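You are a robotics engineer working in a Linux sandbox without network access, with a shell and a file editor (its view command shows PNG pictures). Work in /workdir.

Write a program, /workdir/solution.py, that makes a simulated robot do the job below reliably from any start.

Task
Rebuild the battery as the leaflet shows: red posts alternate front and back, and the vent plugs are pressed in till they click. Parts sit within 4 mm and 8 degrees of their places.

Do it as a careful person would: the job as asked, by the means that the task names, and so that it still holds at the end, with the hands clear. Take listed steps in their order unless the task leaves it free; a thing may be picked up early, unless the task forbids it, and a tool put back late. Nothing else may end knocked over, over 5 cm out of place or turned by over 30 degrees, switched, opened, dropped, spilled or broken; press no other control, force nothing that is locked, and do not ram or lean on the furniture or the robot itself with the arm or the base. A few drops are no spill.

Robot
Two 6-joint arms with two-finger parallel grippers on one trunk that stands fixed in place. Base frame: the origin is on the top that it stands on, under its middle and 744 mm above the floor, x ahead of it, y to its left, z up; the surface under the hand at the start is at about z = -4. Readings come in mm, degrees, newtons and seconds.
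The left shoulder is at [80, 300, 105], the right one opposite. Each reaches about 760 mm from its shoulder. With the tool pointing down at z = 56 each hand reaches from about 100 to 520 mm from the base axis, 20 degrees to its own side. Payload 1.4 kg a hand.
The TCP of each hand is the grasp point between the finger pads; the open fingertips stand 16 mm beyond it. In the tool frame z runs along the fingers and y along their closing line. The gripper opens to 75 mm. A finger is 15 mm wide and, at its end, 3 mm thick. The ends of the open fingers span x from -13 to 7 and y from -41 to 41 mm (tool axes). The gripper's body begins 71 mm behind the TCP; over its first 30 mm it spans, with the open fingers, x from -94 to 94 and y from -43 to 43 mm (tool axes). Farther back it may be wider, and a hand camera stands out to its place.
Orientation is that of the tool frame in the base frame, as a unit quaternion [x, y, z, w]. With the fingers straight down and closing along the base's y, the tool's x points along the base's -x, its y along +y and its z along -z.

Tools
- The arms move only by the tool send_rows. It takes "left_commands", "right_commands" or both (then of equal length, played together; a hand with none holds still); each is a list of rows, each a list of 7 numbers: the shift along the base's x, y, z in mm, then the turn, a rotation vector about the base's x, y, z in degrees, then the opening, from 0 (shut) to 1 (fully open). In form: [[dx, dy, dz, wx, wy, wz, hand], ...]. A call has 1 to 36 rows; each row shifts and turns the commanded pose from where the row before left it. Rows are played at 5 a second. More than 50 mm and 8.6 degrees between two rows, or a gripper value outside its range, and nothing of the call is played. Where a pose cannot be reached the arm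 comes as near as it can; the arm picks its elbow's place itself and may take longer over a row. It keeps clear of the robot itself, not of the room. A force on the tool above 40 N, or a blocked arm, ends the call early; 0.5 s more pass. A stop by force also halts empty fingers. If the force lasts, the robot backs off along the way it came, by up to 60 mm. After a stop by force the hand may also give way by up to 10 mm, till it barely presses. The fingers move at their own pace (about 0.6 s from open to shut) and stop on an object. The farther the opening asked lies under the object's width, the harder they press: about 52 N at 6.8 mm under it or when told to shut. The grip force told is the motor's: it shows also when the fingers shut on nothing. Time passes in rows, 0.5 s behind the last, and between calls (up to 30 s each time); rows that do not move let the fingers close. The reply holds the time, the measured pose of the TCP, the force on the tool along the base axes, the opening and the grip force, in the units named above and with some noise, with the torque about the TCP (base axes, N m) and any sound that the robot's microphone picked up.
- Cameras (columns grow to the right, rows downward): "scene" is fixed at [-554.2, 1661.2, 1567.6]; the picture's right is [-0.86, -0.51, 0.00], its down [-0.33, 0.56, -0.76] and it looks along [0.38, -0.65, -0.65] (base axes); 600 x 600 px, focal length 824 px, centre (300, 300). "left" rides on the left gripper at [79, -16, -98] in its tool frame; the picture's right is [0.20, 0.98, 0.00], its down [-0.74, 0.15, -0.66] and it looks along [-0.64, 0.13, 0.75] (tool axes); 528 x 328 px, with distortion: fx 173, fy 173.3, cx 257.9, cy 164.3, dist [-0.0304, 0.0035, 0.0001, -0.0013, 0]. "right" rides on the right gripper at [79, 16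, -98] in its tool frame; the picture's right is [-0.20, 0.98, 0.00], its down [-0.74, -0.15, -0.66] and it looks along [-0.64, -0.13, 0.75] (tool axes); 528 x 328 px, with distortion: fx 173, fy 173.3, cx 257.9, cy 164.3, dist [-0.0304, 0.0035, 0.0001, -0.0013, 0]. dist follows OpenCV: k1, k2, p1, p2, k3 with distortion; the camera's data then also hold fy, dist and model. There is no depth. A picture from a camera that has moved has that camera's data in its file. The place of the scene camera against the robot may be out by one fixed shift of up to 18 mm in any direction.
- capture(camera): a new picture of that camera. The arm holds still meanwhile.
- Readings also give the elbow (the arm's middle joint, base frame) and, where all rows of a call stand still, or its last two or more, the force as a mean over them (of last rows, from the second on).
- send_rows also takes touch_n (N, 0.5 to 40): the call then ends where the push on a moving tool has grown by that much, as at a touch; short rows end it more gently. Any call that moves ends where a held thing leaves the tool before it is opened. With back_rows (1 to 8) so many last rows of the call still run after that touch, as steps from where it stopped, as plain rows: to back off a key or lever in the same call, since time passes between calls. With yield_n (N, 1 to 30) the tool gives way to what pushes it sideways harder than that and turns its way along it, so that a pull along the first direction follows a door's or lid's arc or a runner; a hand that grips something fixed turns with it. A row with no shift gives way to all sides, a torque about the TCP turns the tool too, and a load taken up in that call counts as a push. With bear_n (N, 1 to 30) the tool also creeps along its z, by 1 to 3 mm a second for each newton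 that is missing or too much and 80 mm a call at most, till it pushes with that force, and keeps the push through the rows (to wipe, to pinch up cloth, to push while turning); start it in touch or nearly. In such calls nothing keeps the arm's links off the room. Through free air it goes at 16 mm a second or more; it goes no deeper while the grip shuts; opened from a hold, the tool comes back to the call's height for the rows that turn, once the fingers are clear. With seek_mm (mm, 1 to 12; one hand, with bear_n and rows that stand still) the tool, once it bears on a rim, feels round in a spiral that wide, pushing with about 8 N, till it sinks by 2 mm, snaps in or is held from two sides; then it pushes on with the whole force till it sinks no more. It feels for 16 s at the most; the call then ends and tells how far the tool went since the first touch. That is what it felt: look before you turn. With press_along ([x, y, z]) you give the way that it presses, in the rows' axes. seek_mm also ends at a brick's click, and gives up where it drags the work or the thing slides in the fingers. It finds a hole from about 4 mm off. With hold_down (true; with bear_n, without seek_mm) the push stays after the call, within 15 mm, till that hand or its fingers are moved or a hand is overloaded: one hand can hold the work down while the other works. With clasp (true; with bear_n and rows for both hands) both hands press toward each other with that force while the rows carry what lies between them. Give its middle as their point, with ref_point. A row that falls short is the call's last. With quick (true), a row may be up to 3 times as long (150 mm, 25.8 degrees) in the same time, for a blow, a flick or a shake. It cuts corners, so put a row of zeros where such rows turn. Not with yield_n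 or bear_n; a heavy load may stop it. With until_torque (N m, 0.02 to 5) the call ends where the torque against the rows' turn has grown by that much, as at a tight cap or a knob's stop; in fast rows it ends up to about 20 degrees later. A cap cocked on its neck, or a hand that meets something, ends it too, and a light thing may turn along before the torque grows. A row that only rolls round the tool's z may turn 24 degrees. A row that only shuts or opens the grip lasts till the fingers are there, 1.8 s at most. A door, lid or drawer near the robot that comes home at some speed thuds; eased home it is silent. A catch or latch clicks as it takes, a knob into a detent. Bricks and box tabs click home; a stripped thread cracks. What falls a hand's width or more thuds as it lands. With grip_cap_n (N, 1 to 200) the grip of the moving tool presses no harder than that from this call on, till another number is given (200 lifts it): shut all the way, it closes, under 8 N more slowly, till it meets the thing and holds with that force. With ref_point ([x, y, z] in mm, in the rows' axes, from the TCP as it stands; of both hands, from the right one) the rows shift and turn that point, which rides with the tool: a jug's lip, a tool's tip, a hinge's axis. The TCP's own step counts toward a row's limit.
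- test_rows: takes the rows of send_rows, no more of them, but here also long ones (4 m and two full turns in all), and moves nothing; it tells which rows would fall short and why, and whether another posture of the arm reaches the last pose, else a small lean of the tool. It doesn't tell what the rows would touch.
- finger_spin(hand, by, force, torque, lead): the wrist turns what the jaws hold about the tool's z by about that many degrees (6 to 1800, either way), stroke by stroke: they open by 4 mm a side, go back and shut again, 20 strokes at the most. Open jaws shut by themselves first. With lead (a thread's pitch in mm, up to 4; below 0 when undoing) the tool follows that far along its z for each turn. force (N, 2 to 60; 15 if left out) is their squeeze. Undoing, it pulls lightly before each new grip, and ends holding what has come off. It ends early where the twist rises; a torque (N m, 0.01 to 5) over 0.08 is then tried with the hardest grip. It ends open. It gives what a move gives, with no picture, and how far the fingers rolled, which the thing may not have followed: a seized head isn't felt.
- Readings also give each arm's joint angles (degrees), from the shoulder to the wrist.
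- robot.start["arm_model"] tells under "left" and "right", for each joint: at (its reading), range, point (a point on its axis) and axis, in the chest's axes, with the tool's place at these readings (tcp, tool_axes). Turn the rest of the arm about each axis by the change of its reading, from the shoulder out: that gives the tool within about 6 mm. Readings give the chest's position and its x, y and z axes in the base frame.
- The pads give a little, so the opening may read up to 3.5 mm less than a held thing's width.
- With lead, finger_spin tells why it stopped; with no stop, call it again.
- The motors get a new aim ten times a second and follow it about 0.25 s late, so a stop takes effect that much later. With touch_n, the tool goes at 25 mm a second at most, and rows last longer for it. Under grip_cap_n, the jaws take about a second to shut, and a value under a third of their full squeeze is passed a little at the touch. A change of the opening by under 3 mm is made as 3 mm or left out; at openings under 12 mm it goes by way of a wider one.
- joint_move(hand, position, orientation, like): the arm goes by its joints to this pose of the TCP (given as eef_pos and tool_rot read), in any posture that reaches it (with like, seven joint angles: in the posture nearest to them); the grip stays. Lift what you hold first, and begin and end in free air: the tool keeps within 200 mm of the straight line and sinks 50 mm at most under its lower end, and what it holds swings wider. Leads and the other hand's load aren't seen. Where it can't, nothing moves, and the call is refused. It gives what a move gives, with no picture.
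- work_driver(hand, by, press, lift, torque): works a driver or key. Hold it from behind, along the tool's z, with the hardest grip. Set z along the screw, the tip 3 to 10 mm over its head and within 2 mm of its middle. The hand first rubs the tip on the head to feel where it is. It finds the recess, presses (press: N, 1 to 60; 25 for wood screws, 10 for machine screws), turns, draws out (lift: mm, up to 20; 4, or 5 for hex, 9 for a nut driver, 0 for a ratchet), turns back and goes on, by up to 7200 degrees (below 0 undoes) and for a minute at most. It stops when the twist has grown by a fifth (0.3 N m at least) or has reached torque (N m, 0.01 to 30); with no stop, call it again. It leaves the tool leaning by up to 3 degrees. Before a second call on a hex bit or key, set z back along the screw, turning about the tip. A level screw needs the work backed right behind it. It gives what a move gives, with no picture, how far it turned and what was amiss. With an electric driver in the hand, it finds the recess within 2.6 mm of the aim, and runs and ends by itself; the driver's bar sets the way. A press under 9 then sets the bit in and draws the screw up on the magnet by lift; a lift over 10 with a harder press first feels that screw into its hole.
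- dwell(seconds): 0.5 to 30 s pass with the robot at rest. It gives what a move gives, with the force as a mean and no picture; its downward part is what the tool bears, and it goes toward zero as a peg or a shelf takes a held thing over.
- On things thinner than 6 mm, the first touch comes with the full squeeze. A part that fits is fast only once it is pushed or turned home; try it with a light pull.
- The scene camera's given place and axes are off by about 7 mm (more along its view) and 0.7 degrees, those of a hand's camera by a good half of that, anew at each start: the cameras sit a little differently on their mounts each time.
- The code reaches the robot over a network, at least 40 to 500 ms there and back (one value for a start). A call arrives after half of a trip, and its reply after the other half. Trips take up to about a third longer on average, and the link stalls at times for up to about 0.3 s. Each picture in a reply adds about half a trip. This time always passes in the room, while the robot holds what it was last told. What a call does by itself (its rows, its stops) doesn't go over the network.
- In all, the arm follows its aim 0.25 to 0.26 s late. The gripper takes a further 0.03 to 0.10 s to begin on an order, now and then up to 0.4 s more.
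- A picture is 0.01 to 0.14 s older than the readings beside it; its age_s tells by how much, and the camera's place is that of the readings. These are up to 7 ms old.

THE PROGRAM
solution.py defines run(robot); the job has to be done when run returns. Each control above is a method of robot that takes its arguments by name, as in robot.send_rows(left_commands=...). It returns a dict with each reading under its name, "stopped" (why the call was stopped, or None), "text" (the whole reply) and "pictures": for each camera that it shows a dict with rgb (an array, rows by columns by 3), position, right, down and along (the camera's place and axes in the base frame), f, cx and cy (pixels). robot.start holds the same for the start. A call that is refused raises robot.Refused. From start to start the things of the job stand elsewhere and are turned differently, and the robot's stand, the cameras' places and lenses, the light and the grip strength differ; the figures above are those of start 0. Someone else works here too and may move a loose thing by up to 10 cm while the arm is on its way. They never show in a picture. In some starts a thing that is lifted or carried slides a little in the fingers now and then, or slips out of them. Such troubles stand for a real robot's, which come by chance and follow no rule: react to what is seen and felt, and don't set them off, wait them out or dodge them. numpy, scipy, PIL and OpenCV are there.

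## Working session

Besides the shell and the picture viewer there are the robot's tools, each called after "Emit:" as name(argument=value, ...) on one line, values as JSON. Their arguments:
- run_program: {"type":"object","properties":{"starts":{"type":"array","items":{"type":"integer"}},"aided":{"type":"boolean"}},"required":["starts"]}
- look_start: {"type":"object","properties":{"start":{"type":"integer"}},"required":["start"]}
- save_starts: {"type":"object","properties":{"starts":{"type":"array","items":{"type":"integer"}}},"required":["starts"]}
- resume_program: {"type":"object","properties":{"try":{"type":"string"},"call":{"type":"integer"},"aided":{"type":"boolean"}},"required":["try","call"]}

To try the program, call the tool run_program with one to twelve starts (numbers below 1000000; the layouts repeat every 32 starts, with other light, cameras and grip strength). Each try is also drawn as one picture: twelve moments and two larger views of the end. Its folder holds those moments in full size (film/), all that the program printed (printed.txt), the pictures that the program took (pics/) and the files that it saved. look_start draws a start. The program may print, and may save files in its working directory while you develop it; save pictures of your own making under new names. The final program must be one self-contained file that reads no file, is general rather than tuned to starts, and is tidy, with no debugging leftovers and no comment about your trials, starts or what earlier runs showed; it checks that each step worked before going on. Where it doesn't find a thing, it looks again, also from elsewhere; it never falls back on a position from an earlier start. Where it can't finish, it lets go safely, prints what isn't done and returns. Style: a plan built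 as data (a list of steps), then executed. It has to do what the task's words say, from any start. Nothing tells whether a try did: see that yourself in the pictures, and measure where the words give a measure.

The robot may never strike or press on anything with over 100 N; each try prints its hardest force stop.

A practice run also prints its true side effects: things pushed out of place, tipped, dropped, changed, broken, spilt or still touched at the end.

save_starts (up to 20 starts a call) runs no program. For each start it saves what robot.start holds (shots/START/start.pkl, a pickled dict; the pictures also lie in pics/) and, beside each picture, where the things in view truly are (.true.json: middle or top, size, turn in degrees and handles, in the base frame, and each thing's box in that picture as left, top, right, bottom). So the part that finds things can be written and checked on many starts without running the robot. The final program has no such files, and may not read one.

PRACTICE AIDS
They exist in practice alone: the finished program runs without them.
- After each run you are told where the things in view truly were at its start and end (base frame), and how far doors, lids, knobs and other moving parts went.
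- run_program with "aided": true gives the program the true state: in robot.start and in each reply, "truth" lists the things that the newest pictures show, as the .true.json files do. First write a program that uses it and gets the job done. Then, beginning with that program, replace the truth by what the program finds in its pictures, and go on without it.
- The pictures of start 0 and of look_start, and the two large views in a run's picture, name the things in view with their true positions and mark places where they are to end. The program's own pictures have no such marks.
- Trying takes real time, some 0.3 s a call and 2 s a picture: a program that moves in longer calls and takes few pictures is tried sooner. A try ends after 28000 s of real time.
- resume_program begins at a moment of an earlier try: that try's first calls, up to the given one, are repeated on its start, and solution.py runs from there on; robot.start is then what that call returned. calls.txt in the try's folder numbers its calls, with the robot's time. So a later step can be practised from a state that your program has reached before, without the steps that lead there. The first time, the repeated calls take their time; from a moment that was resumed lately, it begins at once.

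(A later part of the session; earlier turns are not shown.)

```bash
cd /workdir/dev; cat src/h_plan.py src/i_steps.py
```

```text
# --------------------------------------------------------------------------------------------------
# Choosing grips and routes
# --------------------------------------------------------------------------------------------------


@dataclass(eq=False)
class Grip:
    """A way to hold a part: the tool's pose in the part's axes before and after the fingers shut, and
    the opening before and in the hold. A pack that is held by its posts may slowly droop."""
    tool: np.ndarray
    final: np.ndarray
    opening: float
    width: float
    cost: float
    by_posts: bool


def pinches(point, closings, tilts, depths, width, spare, cost=0.0, lean=0.0, twist=0.0, by_posts=False):
    """Grips at a point of a part. The fingers close along lines of these headings, are tilted so far
    from the part's top and reach so deep beyond the point; the first depth is the best. Shutting them
    takes out any lean and twists the part."""
    def tool(closing, askew, tilt, depth):
        return pose(turn(2, closing - 90.0) @ turn(0, askew) @ turn(1, tilt) @ TOOL_DOWN, point) @ shift(z=depth - FINGER[0, 0])

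    return [Grip(tool(closing + flip, lean, tilt, depth), tool(closing + flip + twist, 0.0, tilt, depth),
                 width + spare, width, cost + 1.5 * rank, by_posts)
            for closing in closings for flip in (0.0, 180.0) for rank, depth in enumerate(depths) for tilt in tilts]


def fan(widest, step):
    return np.arange(-widest, min(widest + 1.0, 180.0), step)


def pack_grips():
    """Grips across a pack's plates and, for one that lies flat, grips from its top to its bottom."""
    grips = pinches((0, 0, 6), [0], fan(60, 10), (8, 3), 23.0, 16.0)
    grips += pinches((0, 0, -22), [0], fan(180, 20), (8,), 23.0, 16.0, 2.0)
    for side in (-1, 1):
        grips += pinches((0, 22 * side, 6), [0], fan(120, 15), (8,), 23.0, 16.0, 2.5)
        face = pose(turn(1, 90.0 * side), (0.0, 0.0, -18.9))
        grips += [replace(grip, tool=face @ grip.tool, final=face @ grip.final)
                  for aside in (-8, 0, 8) for grip in pinches((0, aside, 0), [0], fan(50, 10), (5, 1), 71.8, 3.2, 10.0)]
    return grips


def post_grips():
    """Grips that hold a pack by one post or both; low down, the fingers may meet the straps first."""
    clear, low, body = [], [], Shape(50.0)
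    body.box((-13.5, -40.0, -56.0), (13.5, 40.0, 24.5), ANY)
    for height, cost in ((40, 4.0), (35, 6.0), (45, 5.0)):
        clear += pinches((0, 0, height), [90], fan(150, 10), (10, 7), 59.0, 13.0, cost, by_posts=True)
        for side in (-1, 1):
            for skew in fan(45, 15):
                clear += pinches((0, POST_OFFSET * side, height), [90 + skew], fan(150, 15), (8,), 9.0, 12.0,
                                 cost + 8.0 + abs(skew) / 10, by_posts=True)
    for height in (27, 31, 35):
        low += pinches((0, 0, height), [90], fan(150, 10), (10, 7), 61.5, 10.5, 11.0, by_posts=True)
    return unhindered(body, clear) + unhindered(PACK, low)


def lid_grips():
    grips = pinches((0, 0, 7), [0], fan(50, 10), (3.5, 1.5, -0.5), 46.0, 8.0)
    for x in CELLS[2:4]:
        grips += pinches((x, 0, 7), ROUND[2:7], fan(50, 10), (3.5, 1.5, -0.5), 17.0, 8.0, 2.0)
    return grips


def link_grips():
    grips = pinches((0, 0, 0), [0], fan(180, 10), (4, 1.5, -1), 45.0, 9.0)
    for side in (-1, 1):
        for top in (0, 180):
            ring = (side * PITCH / 2, 0, 0)
            grips += pinches(ring, [76, 90, 104], top + fan(40, 10), (4, 1.5, -1), 16.0, 9.0, 2.0)
            for twist in (-20, 20):
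                grips += pinches(ring, [90 - 1.9 * twist], top + fan(40, 10), (4, 1.5), 16.0, 9.0, 9.0, twist=twist)
            for lean in (-15, 15):
                grips += pinches(ring, [75, 90, 105], top + fan(30, 15), (2, 0), 16.0, 9.0, 9.0, lean)
    return grips


def sliding_grips():
    """The shut fingers set on a link's face, to slide it out of a place where it can't be gripped."""
    return [replace(grip, final=grip.tool) for x in (-PITCH / 2, -6, 6, PITCH / 2) for top in (0, 180) for lean in fan(24, 12)
            for grip in pinches((x, 0, 0), ROUND, top + fan(24, 12), (-5.5,), 0.0, 0.0, 16.0, lean)]


def round_grips(height, depths):
    grips = pinches((0, 0, height), ROUND[:1], fan(180, 7.5), depths, 17.8, 9.0)
    grips += pinches((0, 0, height), ROUND[1:], fan(180, 15), depths, 17.8, 9.0)
    for lean in (-20, 20):
        grips += pinches((0, 0, height), ROUND, fan(180, 15), depths[1:], 17.8, 11.0, 9.0, lean)
    return grips


def unhindered(shape, grips):
    """The grips in which the part itself is not in the gripper's way."""
    hulls = {width: gripper_hull(width + 1.0) for width in {(grip.width + grip.opening) / 2 for grip in grips}}
    return [grip for grip in grips for hull in [hulls[(grip.width + grip.opening) / 2]]
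            if (shape.distance(apply(grip.tool, hull[:, :3])) > np.maximum(hull[:, 3] - 6.0, 0.3)).all()]


ROUND = np.arange(0.0, 180.0, 22.5)
GRIPS = {PACK: unhindered(PACK, pack_grips()), LID: unhindered(LID, lid_grips()), LINK: unhindered(LINK, link_grips()),
         PLUG: round_grips(4.2, (4.5, 2, -0.5)), COVER: round_grips(3.0, (7, 4, 0))}
LAST_RESORTS = {PACK: post_grips(), LINK: sliding_grips()}
ANY_TURN = pose(turn(2, np.arange(0.0, 360.0, 22.5)))
SYMMETRIES = {PACK: ANY_TURN[:1], LID: ANY_TURN[::8], PLUG: ANY_TURN, COVER: ANY_TURN,
              LINK: np.vstack([ANY_TURN[::8], ANY_TURN[::8] @ pose(turn(0, 180.0))])}
RELAY_RESTS = {PACK: turn(1, [0, 90, -90]), LID: STANDING, LINK: turn(0, [0, 180, 25, -25, 155, -155]),
               PLUG: turn(0, [0, 90, 115]), COVER: turn(0, [0, 90, 115])}
LIFT = 35.0
STRETCHED = 58.0    # the elbow angle below which the arm is hard to place


def fingertips(tools, openings):
    """Where the two fingertips are (... x 2 x 3)."""
    across = tools[..., None, :3, 1] * np.multiply.outer(openings, [[-0.5], [0.5]])
    return apply(tools, [(0.0, 0.0, FINGER[0, 0])]) + across


def arm_room(world, arm, joints, opening, hull, without):
    """The room that the arm and the hull (points in tool axes, and the room they need) have to spare."""
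    tools, balls = arm.tool_at(joints), arm.calibration.links(joints)
    points, outer = apply(tools, hull[:, :3]), np.flatnonzero(hull[:, 3] > 10.0)[::2]
    own = (norm(points[:, outer, None] - balls[:, None, :7:2]).min(2) - np.minimum(hull[outer, 3], 20.0)).min(1) - 35.0
    points, wanted = np.concatenate([points, balls[:, 10:]], 1), np.append(hull[:, 3], [LINK_RADIUS] * (balls.shape[1] - 10))
    beside = (norm(points[..., :2] - arm_base(arm.hand)[:2] * [1, -1]) - wanted).min(1) - 52.0
    return np.min([world.room(points, wanted, without), own, beside, 0.5 * body_margin(arm.hand, joints, opening) - 4.5], 0)


def posture_costs(arm, tools, tops, openings):
    """How awkward it is to hold the tool so and to raise it to the tops; infinite where that can't be done."""
    tilt, margin = angle_between(tools[..., :3, 2], -UP), np.full(tools.shape[:-2], 8.0)
    able, openings = (tilt < 76.0) & (np.abs(tools[..., 2, 1]) < 0.72), np.broadcast_to(openings, tilt.shape)
    costs = (tilt / 25.0) ** 2
    for poses in (tools, tops):
        joints = arm.joints_for(poses[able])
        margin[able] = np.min([joint_margin(joints), fold_margin(arm.hand, joints, openings[able]), margin[able]], 0)
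        costs[able] += (np.maximum(STRETCHED - joints[:, 2], 0.0) / 20.0) ** 2
        able &= margin > 1.5
    return np.where(able, costs + 0.25 * (8.0 - margin), np.inf)


def crowding_costs(world, arm, tools, tops, openings, without):
    """How tight it is for the gripper at these poses and on its way to the tops; infinite where it won't fit."""
    room, ways = np.full(len(tools), 10.0), difference(tops, tools) if len(tools) else None
    for opening in set(openings):
        hull = gripper_hull(opening)
        for share in (0.0, 0.3, 1.0):
            free = np.flatnonzero(np.equal(openings, opening) & (room > -world.SQUEEZE))
            for batch in (free[k:k + 200] for k in range(0, len(free), 200)):
                joints = arm.joints_for(nudged(tools[batch], share * ways[batch]))
                room[batch] = np.minimum(room[batch], arm_room(world, arm, joints, opening, hull, without))
    return np.where(room > -world.SQUEEZE, 4.0 / (1.0 + np.maximum(room, 0.0)) - 5.0 * np.minimum(room, 0.0), np.inf)


@dataclass
class Move:
    """One part taken from where it is to a goal, in one grip. It enters the goal over the last entry mm.
    While it is off the ground, origin is where it came from."""
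    cost: float
    thing: Thing
    arm: Arm
    grip: Grip
    goal: np.ndarray
    entry: float
    origin: np.ndarray = None


class Planner:
    """Finds the moves that are open for one thing."""

    def __init__(self, world, arms, thing, ignored=(), grips=GRIPS):
        self.world, self.thing, self.without, self.starts = world, thing, (thing, *ignored), []
        every, self.sliding = np.array(grips[thing.shape]), grips is LAST_RESORTS and thing.shape is LINK
        poses, openings = thing.pose @ np.array([grip.tool for grip in every]), np.array([grip.opening for grip in every])
        for arm in arms:
            able = np.isfinite(posture_costs(arm, poses, poses, openings))
            if able.any():
                self._add_starts(arm, every[able], poses[able], openings[able])

    def _add_starts(self, arm, grips, tools, openings):
        tops = arm.eased(lifted(tools, LIFT), openings, 1.6)
        costs = posture_costs(arm, tools, tops, openings) + 0.1 * norm(difference(tops, lifted(tools, LIFT)))
        costs += [grip.cost for grip in grips]
        for hand, tool, opening in self.thing.failures:
            steps, apart = difference(tools, tool), norm(fingertips(tools, openings)[:, None] - fingertips(tool, opening)[:, None])
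            costs += 1.0 + 5.0 * (hand == arm.hand) * ramp(-norm(steps[:, 3:]) - norm(steps[:, :3]), -50.0, -5.0)
            costs += 5.0 * ramp(-apart.min((1, 2)), -20.0, -5.0)
        able = np.isfinite(costs)
        costs[able] += crowding_costs(self.world, arm, tools[able], tops[able], openings[able], self.without)
        able = costs < costs.min() + 18.0
        if able.any():
            self.starts.append((arm, grips[able], costs[able]))

    def moves(self, goals, entry, checks):
        """The best move of each arm to each of these poses, best first."""
        found = []
        for arm, grips, start_costs in self.starts:
            finals = np.array([grip.final for grip in grips])
            short = release_height(self.thing.shape, finals, entry)
            rises, widths = np.maximum(entry + 14.0 - short, 25.0), np.array([grip.width + 5.0 for grip in grips])
            start_costs = start_costs + np.where(short < 42.0, 0.05 * short, np.inf)
            for batch in np.array_split(goals, len(goals) * len(grips) // 8000 + 1):
                tools = lifted(batch[:, None] @ finals, short)
                tops = lifted(tools, rises)
                costs = start_costs + (2.0 if entry else 1.0) * posture_costs(arm, tools, tops, widths)
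                goal, grip = np.nonzero(np.isfinite(costs) & (np.argsort(np.argsort(costs, 1), 1) < checks))
                costs = costs[goal, grip] + crowding_costs(self.world, arm, tools[goal, grip], tops[goal, grip], widths[grip],
                                                           self.without)
                for k in set(goal[np.isfinite(costs)]):
                    best = np.argmin(np.where(goal == k, costs, np.inf))
                    found.append(Move(costs[best], self.thing, arm, grips[grip[best]], batch[k], entry))
        return sorted(found, key=lambda move: move.cost)


def release_height(shape, grips, entry):
    """How far above its seat a part is let go: the fingers don't fit into a cell beside a pack."""
    tips = apply(grips, [(x, 0.0, FINGER[0, 0]) for x in FINGER[0, 1:3]])[..., 2].min(-1)
    return np.maximum(PACK_DEPTH + 2.5 - tips, 0.0) * (shape is PACK and entry > 0)


def elbow_room(world, thing, points):
    """How far points on the bench (... x 3) are from everything but the thing."""
    room = world.distance(points).astype(float)
    for other in world.things:
        if other is not thing:
            local = apply(inv(other.pose), points + 9.0 * UP)
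            room = np.minimum(room, norm(local - np.clip(local, other.shape.low, other.shape.high)))
    return room


def resting_poses(world, thing, rest, near, count=8):
    """Poses in which the thing can be put down on the bare bench in this way, on a few spots near a point."""
    spots = np.mgrid[130:480:20, -520:640:20, 0:1].reshape(3, -1).T.astype(float)
    spots = spots[np.min([norm(spots - arm_base(hand) * [1, 1, 0]) for hand in SIDE], 0) > 170.0]
    room = elbow_room(world, thing, spots)
    costs, found = np.where(room > thing.shape.high[:2].min() + 14.0, norm(spots - near) - 4.0 * room, np.inf), []
    turns, outline = turn(2, np.arange(0.0, 360.0, 30.0)) @ rest, lattice(thing.shape.low, thing.shape.high, 20.0)
    while len(found) < count and np.isfinite(costs.min()):
        spot = spots[np.argmin(costs)]
        poses = pose(turns, spot - UP * (thing.shape.edges[:, :3] @ rest[2]).min())
        poses = poses[elbow_room(world, thing, apply(poses, outline) * [1, 1, 0]).min(1) > 12.0]
        found += [poses] * bool(len(poses))
        costs[norm(spots - spot) < (70.0 if len(poses) else 25.0)] = np.inf
    return np.vstack(found + [np.zeros((0, 4, 4))])


def tilt_to_go(shape, rot):
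    tilt = angle_between(rot[:3, 2], UP)
    return min(tilt, 180.0 - tilt) if shape is LINK else tilt


def slid_poses(world, thing):
    """Poses nearby to which the thing can be slid without meeting anything."""
    outline = apply(thing.pose, thing.shape.edges[:, :3]) * [1, 1, 0]
    ways = 55.0 * turn(2, np.arange(0.0, 360.0, 20.0))[..., 0]
    room = elbow_room(world, thing, outline + (np.linspace(0.0, 1.0, 6)[:, None, None] * ways)[:, :, None]).min(2)
    return pose(np.eye(3), ways[room.min(0) > np.clip(room[0] - 1.0, 0.0, 6.0)]) @ thing.pose


def relays(world, planner, seat):
    """A few good moves that put the thing down on the bench, no further from upright than it is now.
    A small part that is let go aslant tips onto its nearest face."""
    thing = planner.thing
    if planner.sliding:
        yield from planner.moves(slid_poses(world, thing), 0.0, 12)
        return
    for rest in RELAY_RESTS[thing.shape]:
        if tilt_to_go(thing.shape, rest) < tilt_to_go(thing.shape, thing.pose) + (55.0 if thing.shape is PACK else 10.0):
            moves = planner.moves(resting_poses(world, thing, rest, 0.7 * seat[:3, 3] + 0.3 * thing.place), 0.0, 6)
            for _ in range(8):
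                if moves:
                    yield moves[0]
                    steps = difference(np.array([move.goal for move in moves]), moves[0].goal)
                    moves = [move for move, step in zip(moves, steps) if norm(step * [1, 1, 1, 2, 2, 2]) > 110.0]


def resting_place(world, move, goal, detour):
    """Where the arm can put its part down as it now sits in the fingers, upright if it can.
    Any other place than the goal costs the detour."""
    planner, grip = Planner(world, [], move.thing), replace(move.grip, final=inv(move.arm.held))
    planner.starts.append((move.arm, np.array([grip]), np.zeros(1)))
    others = np.vstack([resting_poses(world, move.thing, rest, goal[:3, 3], 12) for rest in (np.eye(3), goal[:3, :3])])
    options = [(each.cost + 0.25 * tilt_to_go(move.thing.shape, each.goal) + extra, each.goal)
               for goals, extra in ((goal[None], 0.0), (others, detour)) for each in planner.moves(goals, 0.0, 1)]
    return min(options, key=lambda option: option[0])[1] if options else goal


def onward_cost(world, arms, relay, seats, entry):
    """What it will cost to take a part on to its seat from where this move leaves it."""
    left, place = Thing(relay.thing.shape, relay.goal), relay.goal[:3, 3]
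    tilt = tilt_to_go(left.shape, left.pose)
    if left.shape is PACK and tilt > 45.0:
        upright = resting_poses(world, relay.thing, np.eye(3), place, 3)
        costs = [9.0 + move.cost for move in Planner(world, arms, left, [relay.thing], LAST_RESORTS).moves(upright, 0.0, 3)]
    else:
        costs = [move.cost for move in Planner(world, arms, left, [relay.thing]).moves(seats, entry, 100 // len(seats))]
    return min(costs + [30.0 + 0.3 * tilt + 0.05 * norm(place - seats[0, :3, 3])])


def next_move(world, arms, things, seat, entry):
    """The move that takes one of the things to the seat, or else one after which it can be gripped anew."""
    shape = things[0].shape
    seats, planners, best, total = seat @ SYMMETRIES[shape], [], None, np.inf
    for thing in things:
        if total > 7.0:
            planners.append(Planner(world, arms, thing))
            for move in planners[-1].moves(seats, entry, 300 // len(seats))[:1]:
                if move.cost < total:
                    best, total = move, move.cost
    if total > 18.0 and shape in LAST_RESORTS:
        planners += [Planner(world, arms, thing, grips=LAST_RESORTS) for thing in things]
    for planner in planners:
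        for move in relays(world, planner, seat) if total > 12.0 and planner.starts else ():
            if move.cost + 9.0 < total:
                cost = move.cost + 3.0 + onward_cost(world, arms, move, seats, entry)
                if cost < total:
                    best, total = move, cost
    return best


def visible_share(arm, tool, thing, others):
    """How much of the thing's near side the camera sees from this pose of the tool."""
    eye, skin = (tool @ arm.calibration.mount)[:3, 3], thing.shape.skin[::len(thing.shape.skin) // 60 + 1]
    points = apply(thing.pose, skin[:, :3])
    points = np.vstack([eye, points[np.sum((eye - points) * (skin[:, 3:6] @ thing.pose[:3, :3].T), 1) > 0.0]])
    hidden = np.zeros(len(points) - 1, bool)
    for other in [Thing(gripper_shape(arm.opening), tool), *others]:
        if norm(other.place - thing.place) < 250.0:
            local = apply(inv(other.pose), points)
            hidden |= other.shape.hides(local[0], local[1:])
    end_on = ramp(abs(unit(eye - thing.place) @ thing.pose[:3, 2]), 0.0, 0.75) if thing.shape is COVER else 1.0
    return (1.0 - hidden.mean()) * end_on


def viewpoint(world, arm, thing, wished):
    """A pose of the tool from which the camera sees the thing well: the wished one if that will do."""
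    others = [other for other in world.things if other is not thing]
    best, least = wished, 40.0 * (0.7 - visible_share(arm, wished, thing, others))
    if least > 0.0:
        rots = (turn(2, np.arange(0.0, 360.0, 30.0))[:, None] @ turn(1, [0.0, 25.0, -25.0]) @ TOOL_DOWN).reshape(-1, 3, 3)
        tools = arm.eased(np.vstack([pose(rots, wished[:3, 3] + height * UP) for height in (10.0, 90.0)]), arm.opening, 2.0)
        costs = 0.3 * posture_costs(arm, tools, tools, arm.opening) + 0.01 * norm(difference(tools, wished))
        costs += crowding_costs(world, arm, tools, lifted(tools, -8.0), [arm.opening] * len(tools), ())
        for tool, cost in zip(tools[costs < 12.0], costs[costs < 12.0]):
            cost += 40.0 * (0.7 - visible_share(arm, tool, thing, others))
            if cost < least:
                best, least = tool, cost
    return best


def route(world, arm, end, hull, without):
    """A path from where the arm is to these joint readings, raised as far as it takes to keep clear."""
    hull, opening = hull + [0.0, 0.0, 0.0, 10.0], max(arm.opening, arm.width)

    def leg(*stops):
        path = np.vstack([joint_line(a, b, 16.0) for a, b in zip(stops, stops[1:])])
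        unfolded = 12.0 * fold_margin(arm.hand, path, opening) - 15.0
        room = np.minimum(arm_room(world, arm, path, opening, hull, without), unfolded)
        return len(path) + 0.15 * np.sum((10.0 - room) ** 2), list(stops)

    def higher(joints, height):
        return np.clip(arm.near(lifted(arm.tool_at(joints), height)), JOINT_LOW, JOINT_HIGH) if height else joints

    def climb(joints, share):
        options = (higher(joints, height) for height in (0.0, 45.0, 100.0))
        return [leg(joints, via, via + share * (HIGH - via) * [0, 1, 1, 1, 1, 0]) for via in options]

    best = (np.inf, None)
    for share in (0.0, 0.3, 0.6, 1.0):
        descents = climb(end, share)
        for up, first in climb(arm.aim, share):
            for down, last in descents:
                if up + down + len(joint_line(first[-1], last[-1], 16.0)) < best[0]:
                    best = min(best, (up + down + leg(first[-1], last[-1])[0], first + last[::-1]), key=lambda each: each[0])
    stops = best[1]
    return np.vstack([joint_line(a, b) for a, b in zip(stops, stops[1:]) if norm(a - b) > 0.2] + [end])


# --------------------------------------------------------------------------------------------------
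# The plan
# --------------------------------------------------------------------------------------------------


@dataclass(eq=False)
class Step:
    """One part to fit: its seat in the case's axes, how deep it enters there, and whether it must click."""
    name: str
    shape: Shape
    seat: np.ndarray
    entry: float
    clicks: bool = False


def build_plan():
    """The leaflet's steps. Cell 1 is at the plus end and has its red post in front."""
    plan = [Step(f"plate pack of cell {k + 1}", PACK, pose(turn(2, 180.0 * (k + 1)), (x, 0.0, -PACK_DEPTH)), 85.0)
            for k, x in enumerate(CELLS)]
    plan.append(Step("lid", LID, shift(z=8.0), 26.0))
    plan += [Step(f"link of cells {k + 1} and {k + 2}", LINK, shift(x + PITCH / 2, POST_OFFSET * (-1) ** k, 15.5), 15.5)
             for k, x in enumerate(CELLS[:-1])]
    plan += [Step(f"vent plug of cell {k + 1}", PLUG, shift(x, 0.0, 22.0), 9.2, True) for k, x in enumerate(CELLS)]
    plan.append(Step("plus terminal cover", COVER, shift(CELLS[0], -POST_OFFSET, 20.5), 15.5))
    return plan
```

```bash
cd /workdir/dev; cat src/j_bench.py src/e_fit.py; cat brief.sh harness.py x6.py
```

```text
# --------------------------------------------------------------------------------------------------
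# Keeping track of the bench
# --------------------------------------------------------------------------------------------------

SURVEY = np.array([[yaw, -25, 95, 86, 25, -110] for yaw in np.linspace(68, -90, 8)]
                  + [[yaw, 15, 55, 84, 25, -110] for yaw in np.linspace(-68, 48, 6)]
                  + [[25, 5, 75, 86, 0, -65], [-5, 12, 70, 80, -12, -25], [-32, 0, 80, 86, 12, 15], [15, 5, 76, 86, 8, 55]]
                  + [[yaw, 15, 55, 84, -25, 110] for yaw in np.linspace(68, -48, 6)]
                  + [[yaw, -25, 95, 86, -25, 110] for yaw in np.linspace(-68, 90, 8)], float)
PARKED = np.array([0.0, 0.0, 80.0, 80.0, 0.0, 0.0])
SURE = 0.5      # the score from which a part counts as seen
CERTAIN = 0.58  # and from which no better match is looked for
DROOP = 108.0   # how far below the fingers a pack can hang by its posts


def swung_out(arm, joints, degrees):
    return joints + np.eye(6)[0] * degrees * SIDE[arm.hand]


def settled(thing):
    """The thing's pose with a slight tilt taken for noise; a round part's x axis is made level."""
    rot = thing.pose[:3, :3]
    for _ in range(2):
        if thing.shape in (PLUG, COVER):
            level = unit(np.cross(UP, rot[:, 2]) + [1e-6, 0.0, 0.0])
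            rot = np.column_stack([level, np.cross(rot[:, 2], level), rot[:, 2]])
        upward = rot[:, np.argmax(np.abs(rot[2]))]
        upward = upward * np.sign(upward[2])
        if angle_between(upward, UP) < 2.0 + 130.0 / thing.shape.radius:
            rot = from_rotvec(unit(np.cross(upward, UP)) * angle_between(upward, UP)) @ rot
    return pose(rot, thing.place)


class Bench:
    """The robot at its bench: moves the arms clear of everything and knows where the parts are."""

    def __init__(self, robot):
        self.robot, self.arms = robot, [Arm(robot, hand) for hand in SIDE]
        self.arms[1].partner, self.arms[0].partner = self.arms
        self.things, self.fixed, self.lost, self.stations, self.world = [], [], [], {}, None
        self.expected, self.unfinished, self.unclear, self.replanning = None, None, None, False

    @property
    def case(self):
        return self.fixed[0]

    def loose(self, shape):
        return [thing for thing in self.things if thing.shape is shape and thing not in self.fixed]

    def others(self, *things):
        return [other for other in self.things if other not in things]

    def forget(self, thing):
        if thing in self.things:
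            self.things.remove(thing)
            self.lost.append(thing)

    def look(self, arm):
        view = View(arm.hand, self.robot.capture(camera=arm.hand)["pictures"][arm.hand], arm.calibration, arm.load)
        arm.light = view.light = arm.light if view.light is None else view.light
        self.mask(view, arm, [each.joints for each in self.arms])
        return view

    def mask(self, view, arm, postures):
        balls = np.vstack([each.calibration.links(joints) for each, joints in zip(self.arms, postures)])
        mask_robot(view, view.pose @ inv(arm.calibration.mount), arm.width, balls)

    def travel(self, arm, joints, move=None):
        """Takes the arm to these joint readings, with the part of the move in its hand."""
        if joint_margin(joints) < -6.0:
            raise Mishap("it is out of reach")
        hull = gripper_hull(max(arm.opening, arm.width))
        if move:
            skin = apply(arm.held, lattice(move.thing.shape.low, move.thing.shape.high, 25.0))
            hull = np.vstack([hull, np.insert(skin, 3, 3.0, axis=1)])
        if move and move.grip.by_posts:
            hull = np.vstack([hull, np.insert((DROOP - 10.0) * unit(lattice((-2, -2, -2), (2, 2, 2), 1.0)), 3, 10.0, axis=1)])
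        arm.regain_command()
        arm.play(route(self.world, arm, joints, hull, [move.thing] if move else []))

    def park(self, but=None):
        for arm in self.arms:
            if arm is not but and norm(arm.aim - swung_out(arm, PARKED, 75.0)) > 1.0:
                self.travel(arm, swung_out(arm, PARKED, 75.0))

    def sweep(self, stations):
        """New pictures from these stations, each an arm and the number of a survey pose."""
        views = []
        for arm in self.arms:
            arm.regain_command()
        for number in sorted({number for _, number in stations}):
            paths = {arm: joint_line(arm.aim, swung_out(arm, SURVEY[number], 16.0), 42.0) for arm in self.arms}
            play_together({arm: np.vstack([path, path[-1]]) for arm, path in paths.items()})
            for arm in self.arms:
                if (arm, number) in stations:
                    self.stations[arm, number] = self.look(arm)
                    views.append(self.stations[arm, number])
        return views

    def survey(self):
        """Looks over the whole bench; the first time, that also calibrates the arms."""
        if self.world:
            self.park()
        else:
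            play_together({arm: joint_line(arm.aim, swung_out(arm, PARKED, 16.0)) for arm in self.arms})
        views = self.sweep([(arm, number) for arm in self.arms for number in range(len(SURVEY))])
        if not self.world:
            calibrate(views, {arm.hand: arm.calibration for arm in self.arms})
            for (arm, number), view in self.stations.items():
                self.mask(view, arm, [swung_out(each, SURVEY[number], 16.0) for each in self.arms])
        self.take_stock(views, AREA)
        self.world = World(self.things, obstacle_heights(Votes(views, AREA, 150.0, self.things), self.things))

    def look_around(self, place):
        """Looks anew at the surroundings of a place."""
        self.park()
        telling = nearest_views(self.stations.values(), place * [1, 1, 0] + 40.0 * UP, 14)
        views = self.sweep([station for station, view in self.stations.items() if view in telling])
        self.take_stock(views, np.clip(place[:2] + [[-180.0], [180.0]], *AREA))

    def take_stock(self, views, area):
        """Checks the parts in the area against the views, and searches it for missing and doubtful ones.
        A missing part may also have dropped into the seat that it was meant for."""
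        hunches = [self.sighted(self.expected, views)] if self.expected else []
        hunches = [hunch for hunch in hunches if hunch.score > CERTAIN]
        for thing in self.others(*self.fixed):
            if (thing.place[:2] > area[0] + 30.0).all() and (thing.place[:2] < area[1] - 30.0).all():
                seen = self.sighted(thing, views)
                trace('  recheck', NAME[thing.shape], thing.place, seen.score)  #DEV
                if seen.score < CERTAIN or thing.failures:
                    self.forget(thing)
                    hunches.append(seen)
                else:
                    thing.pose, thing.score = settled(seen), seen.score
        for shapes in ((CASE, LID, PACK), (PLUG, COVER, LINK)):
            trusted = [thing.shape for thing in self.things if len(thing.failures) < 3 or thing in self.fixed]
            missing = {shape: KINDS[shape].count - trusted.count(shape) for shape in shapes}
            if max(missing.values()) > 0:
                votes = Votes(views, area, 132.0, self.things)
                for shape in (shape for shape in shapes if missing[shape] > 0):
                    self.add_parts(find_parts(votes, views, shape, missing[shape], self.things, hunches))
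        self.fixed = self.fixed or self.loose(CASE)

    def sighted(self, thing, views):
        others = self.others(thing)
        top = thing.place + 0.8 * thing.shape.high[2] * UP * (thing is self.expected)
        return refined(thing, nearest_views(views, top, 8, others), others, 0.6)

    def add_parts(self, found):
        """Takes these parts on; each keeps the failures of one that was lost at its place."""
        for thing in found:
            trace('  found', NAME[thing.shape], thing.place, angle_between(thing.pose[:3, 2], UP), thing.score, miss(thing))  #DEV
            if thing.score > SURE or thing.shape is CASE:
                before = [lost.failures for lost in self.lost if lost.shape is thing.shape and overlap(lost, thing)]
                self.things.append(Thing(thing.shape, settled(thing), thing.score, list(before[-1]) if before else []))

# --------------------------------------------------------------------------------------------------
# Fitting shapes to pictures
# --------------------------------------------------------------------------------------------------


@dataclass(eq=False)
class Thing:
    shape: Shape
    pose: np.ndarray
    score: float = 0.0
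    failures: list = field(default_factory=list)

    @property
    def place(self):
        return self.pose[:3, 3]


def in_sight(view, points, things):
    """Which points (base frame) show in the view, given the things that may stand in the way."""
    eye = view.pose[:3, 3]
    shown = sample(view.clear, view.project(points), cv2.INTER_NEAREST) > 0
    sight, depth = unit(points - eye), norm(points - eye)
    for thing in things:
        centre = thing.place - eye
        along = np.clip(sight @ centre, 0.0, depth)
        near = np.flatnonzero(shown & (norm(sight * along[:, None] - centre) < thing.shape.radius + 1.0))
        if len(near):
            local = apply(inv(thing.pose), np.vstack([eye, points[near]]))
            shown[near] = ~thing.shape.hides(local[0], local[1:])
    return shown


def silhouette(view, things):
    """The pixels that the things cover."""
    covered = np.zeros_like(view.clear)
    for thing in things:
        for corners in thing.shape.hulls:
            corners = apply(thing.pose, corners)
            if ((corners - view.pose[:3, 3]) @ view.pose[:3, 2]).min() > 5.0:
                cv2.fillConvexPoly(covered, cv2.convexHull(np.round(view.project(corners)).astype(np.int32)), 1)
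    return cv2.dilate(covered, np.ones((3, 3)))


def edge_clues(view, thing, others, spread, limit):
    """For the thing's visible edge points: how they move across the edge (px) with its pose, and the
    offsets and strengths of the likeliest edges that the picture shows near each."""
    points, tangents, outward, colours, darker = thing.shape.outline(apply(inv(thing.pose), [view.pose[:3, 3]])[0])
    rot = thing.pose[:3, :3]
    points = apply(thing.pose, points)
    pick = np.flatnonzero(in_sight(view, points, [thing, *others]))
    pick = pick[np.unique(np.linspace(0, len(pick) - 1, min(limit, len(pick))).astype(int))]
    if len(pick) < 4:
        return None
    points, colours, darker = points[pick], colours[pick], darker[pick]
    steps = np.stack([0 * points, tangents[pick] @ rot.T, unit(outward[pick]) @ rot.T, *(0 * points + a for a in np.eye(3))])
    moved = view.project(points + 0.1 * steps)
    pixels, moved = moved[0], 10.0 * (moved[1:] - moved[0])
    along = unit(moved[0])
    across = along[:, ::-1] * [1, -1]
    across *= np.where(np.sum(across * moved[1], 1) < 0, -1, 1)[:, None]
    by_shift = np.sum(moved[2:] * across, 2).T
    slopes = np.hstack([by_shift, np.radians(np.cross(points - thing.place, by_shift))])

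    reaches = np.clip(2.5 * norm(slopes @ spread), 2.0, 24.0) + 2.0
    reach = np.percentile(reaches, 95)
    pitch = 0.5 if reach < 9.0 else 1.0
    offsets = np.arange(-round(reach / pitch), round(reach / pitch) + 1) * pitch
    lines = pixels[:, None] + offsets[:, None] * across[:, None]
    profile = np.mean([sample(view.rgb, lines + side * along[:, None]) for side in (-0.8, 0.0, 0.8)], 0, np.float32)
    change = ndimage.gaussian_filter1d(profile, 0.55 / pitch, axis=1, order=1, mode="nearest") / pitch
    lighter = change.mean(2)
    steepness = np.sqrt(lighter ** 2 + 1.5 * np.sum((change - lighter[..., None]) ** 2, 2))
    before, here, after = steepness[:, :-2], steepness[:, 1:-1], steepness[:, 2:]
    peak = (here > before) & (here >= after) & (sample(view.clear, lines[:, 1:-1], cv2.INTER_NEAREST) > 0)
    row, column = np.nonzero(peak)
    inside = profile[row, np.maximum(column + 1 - round(1.5 / pitch), 0)]
    match = colour_classes(inside, view.light)[np.arange(len(row)), colours[row]]
    contrast = (here[peak] / (1.5 + 0.03 * profile[row, column + 1].mean(1))) ** 2
    strength = np.zeros_like(here)
    strength[peak] = (contrast / (1.0 + contrast) * (0.25 + 0.75 * match)
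                      * np.where(darker[row] * lighter[row, column + 1] > 0, 0.3, 1.0))
    places = offsets[1:-1] + pitch * np.clip(0.5 * (before - after) / np.minimum(before + after - 2 * here, -1e-6), -1, 1)
    best = np.argsort(-strength / (1.0 + 0.6 * (places / reaches[:, None]) ** 2), axis=1)[:, :5]
    weight = np.minimum(norm(moved[0]) / norm(by_shift), 1.0)
    return slopes, np.take_along_axis(places, best, 1), np.take_along_axis(strength, best, 1), weight


def fit(thing, views, spread, others=(), limit=450):
    """The thing moved to where its edges best meet those in the views, with the share that does as score.

    spread holds the standard deviations of its pose: six in base axes, or the columns of a matrix."""
    spread = np.diag(spread) if np.ndim(spread) == 1 else spread
    found, state = Thing(thing.shape, thing.pose), np.zeros(spread.shape[1])
    chance = np.random.default_rng(0)
    for share, draws in ((1.0, 500), (0.3, 100), (0.0, 1)):
        clues = [edge_clues(view, found, others, share * spread, max(60, limit // len(views))) for view in views]
        if not any(clues):
            return Thing(thing.shape, thing.pose)
        slopes, places, strengths, weights = (np.concatenate(c).astype(np.float32) for c in zip(*filter(None, clues)))
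        slopes = slopes @ spread.astype(np.float32)
        places, strengths = (places + (slopes @ state)[:, None]).T[:, None].astype(np.float32), strengths.T[:, None]
        weights *= min(1.0, 60.0 / weights.sum())

        def agreement(states, blur):
            misses = places - (states @ slopes.T).astype(np.float32)
            return strengths * np.exp(np.maximum(-0.5 * (misses / np.float32(blur)) ** 2, -30.0))

        def merit(states, blur):
            return agreement(states, blur).max(0) @ weights - 0.3 * np.sum(states ** 2, 1)

        blur = float(np.clip(0.45 * share * np.median(norm(slopes)), 0.8, 3.0))
        states = state + share * chance.normal(size=(draws, len(state))) * np.linspace(0, 1.7, draws)[:, None] ** 0.5
        states = states[np.argsort(-merit(states, blur))[:10]]
        for blur in np.geomspace(blur, 0.6, 9):
            votes = agreement(states, blur)
            aims = np.sum(votes ** 2 * places, 0) / (np.sum(votes ** 2, 0) + 1e-12)
            pulls = (votes.max(0) * weights / blur ** 2)[:, None, :] * slopes.T
            states = np.linalg.solve(pulls @ slopes + 0.6 * np.eye(len(state)), pulls @ aims[..., None])[..., 0]
        state = states[np.argmax(merit(states, 0.8))]
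        found = Thing(thing.shape, nudged(thing.pose, spread @ state),
                      float(agreement(state[None], 0.9).max(0)[0] @ weights / weights.sum()))
    return found


def search(thing, views, spread, others=(), good=0.62, starts=8):
    """Like fit, but tried again from poses round about until the score is good, and polished."""
    spread = np.diag(spread) if np.ndim(spread) == 1 else spread
    best, chance = fit(thing, views, spread, others), np.random.default_rng(1)
    for k in range(starts):
        if best.score < good:
            start = nudged(thing.pose, spread @ chance.normal(size=spread.shape[1]) * (0.6 + 0.15 * k))
            best = max(best, fit(Thing(thing.shape, start), views, spread, others), key=lambda each: each.score)
    return max(best, fit(best, views, 0.5 * spread, others), key=lambda each: each.score - 0.03 * (each is best))


def colour_match(thing, views, others=()):
    """The share of the thing's visible skin that has the right colour, each colour weighing alike."""
    skin = thing.shape.skin
    points, normals = apply(thing.pose, skin[:, :3]), skin[:, 3:6] @ thing.pose[:3, :3].T
    colours, right, seen = skin[:, 6].astype(int), np.zeros(8), np.zeros(8)
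    for view in views:
        facing = np.sum(unit(view.pose[:3, 3] - points) * normals, 1)
        pick = np.flatnonzero(facing > 0.15)
        pick = pick[in_sight(view, points[pick], [thing, *others])]
        classes = colour_classes(sample(view.rgb, view.project(points[pick])), view.light)
        right += np.bincount(colours[pick], facing[pick] * classes[np.arange(len(pick)), colours[pick]], 8)
        seen += np.bincount(colours[pick], facing[pick], 8)
    return float(np.sum(right / np.sqrt(seen + 1e-6)) / max(np.sqrt(seen).sum(), 1.0))

#!/bin/bash
# brief.sh RUN : the unusual lines of each try
for d in /workdir/runs/$1_start*; do echo "#### $(basename $d)"; python3 - $d <<'PY'
import sys,re
on=False
for l in open(sys.argv[1]+'/trace.txt'):
    w=l.split()
    if len(w)<3 or not re.match(r'\d+/\d+',w[0]): print(l.rstrip()[:150]); continue
    k=w[2]; on|=k in('SURVEY','==')
    if k in('SURVEY','MISHAP','Traceback') or (k=='found' and on) or (k=='==' and (not 'SEAT' in l or float(re.search(r'([\d.]+) SEAT',l).group(1))>14)) or (k in('look','held','after') and float(w[3])<.55) or (k=='TEXT' and 'snap' not in l): print(re.sub(r'\s+',' ',l).replace('plate pack of cell','pack')[:170])
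PY
done


import pickle, time, os, sys, re, traceback, resource
np.set_printoptions(precision=1, suppress=True, linewidth=220, floatmode='fixed')
NAME={PACK:'pack',LID:'lid',LINK:'link',PLUG:'plug',COVER:'cover',CASE:'case'}; BYNAME={v:k for k,v in NAME.items()}
LOG=[None]; GT=[None]; PAIRS=[]
def trace(*a):
    L=LOG[0]
    with open('trace.txt','a') as f: print('%d/%d t%.0f'%(L.n,L.pics,L.clock),*[('%.2f'%x if isinstance(x,float) else x) for x in a],file=f)
def miss(t):
    """truth minus belief"""
    G=np.eye(4) if GT[0] is None else GT[0]
    c=[(norm(d),d,x) for x in LOG[0].truth if NAME[t.shape] in x['name'] and 'blue' not in x['name'] for d in [apply(inv(G),[x['centre']])[0]-t.place]]
    if not c: return ''
    _,d,x=min(c,key=lambda e:e[0]); return 'T%s t%d/%d'%(d,x['tilt'],angle_between(t.pose[:3,2],UP)) if _<60 else ''
class Logged:
    def __init__(s, robot):
        s.r=robot; s.start=robot.start; s.Refused=robot.Refused; s.f=open('log.pkl','wb'); s.n=0; s.pics=0; s.put('start',{},robot.start); s.clock=0; LOG[0]=s; s.truth=[]
    def put(s,name,kw,r):
        r=dict(r); r['pictures']={c:{k:v for k,v in p.items() if k!='rgb'} for c,p in r.get('pictures',{}).items()}
        pickle.dump((name,kw,r),s.f); s.f.flush()
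    def __getattr__(s,name):
        def call(**kw):
            if s.n>LIMIT: raise KeyboardInterrupt
            r=getattr(s.r,name)(**kw); s.n+=1; s.pics+=name=='capture'; s.put(name,kw,r); s.clock=r.get('clock',s.clock); s.truth=r.get('truth') or s.truth
            if name!='capture': s.last=r
            for line in r.get('text','').splitlines():
                if any(w in line.lower() for w in ('sound','heard','click','thud','short','microph')): trace('TEXT',line[:160])
            return r
        return call
def snap(tag,view,things):
    L=LOG[0]
    with open('snaps.pkl','ab') as f: pickle.dump((tag,L.pics,view.pose,view.focal,view.centre,view.distortion,np.packbits(view.clear),[(NAME[t.shape],t.pose,t.score) for t in things]),f)
def dump(bench):
    with open('state.pkl','ab') as f: pickle.dump((LOG[0].n,LOG[0].pics,{a.hand:a.calibration.errors for a in bench.arms},[(NAME[t.shape],t.pose,t.score,t.failures,t in bench.fixed) for t in bench.things]),f)
    np.save('H1.npy',bench.world.heights.astype(np.float16))
def cached(bench):
    s=int(re.search(r'start(\d+)',os.getcwd()).group(1)); d=os.path.dirname(sorted(__import__('glob').glob('/workdir/runs/*_start%d/things.pkl'%s))[-1])
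    Ps,err,GT[0]=pickle.load(open(d+'/cal.pkl','rb'))
    for a in bench.arms: a.calibration.errors=err[a.hand]
    th=[Thing(BYNAME[n],p,sc) for n,p,sc in pickle.load(open(d+'/things.pkl','rb')) if sc>.5 or n=='case']
    for t in th: t.pose=settled(t)
    bench.things+=th; bench.fixed=th[:1]; bench.world=World(bench.things,np.load(d+'/H.npy'))
    for k,P in enumerate(Ps):
        a=bench.arms[k%2]; v=View(a.hand,bench.robot.start['pictures'][a.hand],a.calibration,0.); v.pose=P; bench.mask(v,a,[b.joints for b in bench.arms]); bench.stations[a,k//2]=v
    play_together({a:joint_line(a.aim,swung_out(a,PARKED,16.)) for a in bench.arms}); return s
LIMIT=1500
def keep(bench,s):
    import json
    tr=json.load(open(f'/workdir/shots/{s%32}/pics/000_scene.true.json'))['things']+SEEN; G=np.eye(4)
    for lim in (60,25,8):
        A=[];B=[]
        for t in bench.things[1:]:
            c=[np.array(x['centre']) for x in tr if NAME[t.shape] in x['name'] and 'blue' not in x['name']]; p=apply(G,[t.place])[0]
            if c and min(norm(x-p) for x in c)<lim: A.append(t.place); B.append(min(c,key=lambda x:norm(x-p)))
        A=np.array(A);B=np.array(B); a,b=(A-A.mean(0))*[1,1,0],(B-B.mean(0))*[1,1,0]; R=turn(2,np.degrees(np.arctan2(np.cross(a,b)[:,2].sum(),(a*b).sum()))); G=pose(R,B.mean(0)-R@A.mean(0))
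    GT[0]=G; trace('SURVEY',len(bench.things),'matched',len(A),'rms',np.sqrt(((apply(G,A)-B)**2).mean(0)),'cpu %.0f'%time.process_time(),'low',[(NAME[t.shape],round(t.score,2)) for t in bench.things if t.score<.58])
    pickle.dump(([v.pose for v in bench.stations.values()],{a.hand:a.calibration.errors for a in bench.arms},G),open('cal.pkl','wb'))
    pickle.dump([(NAME[t.shape],t.pose,t.score) for t in bench.things],open('things.pkl','wb')); np.save('H.npy',bench.world.heights)
SEEN=[]
def run(robot):
    s=int(re.search(r'start(\d+)',os.getcwd()).group(1)); robot=Logged(robot); bench=Bench(robot); plan=build_plan()
    put=robot.put; robot.put=lambda n,kw,r:(put(n,kw,r),SEEN.extend((r.get('truth') or []) if GT[0] is None else []))
    try:
        bench.survey(); keep(bench,s)
        while plan and carry_out(bench, plan[0]): trace('DONE',plan.pop(0).name); dump(bench)
        withdraw(bench)
    except BaseException: trace(traceback.format_exc())
    dump(bench); print('left',len(plan),'cpu %.0f'%time.process_time(),'MB',resource.getrusage(0).ru_maxrss//1024)
```

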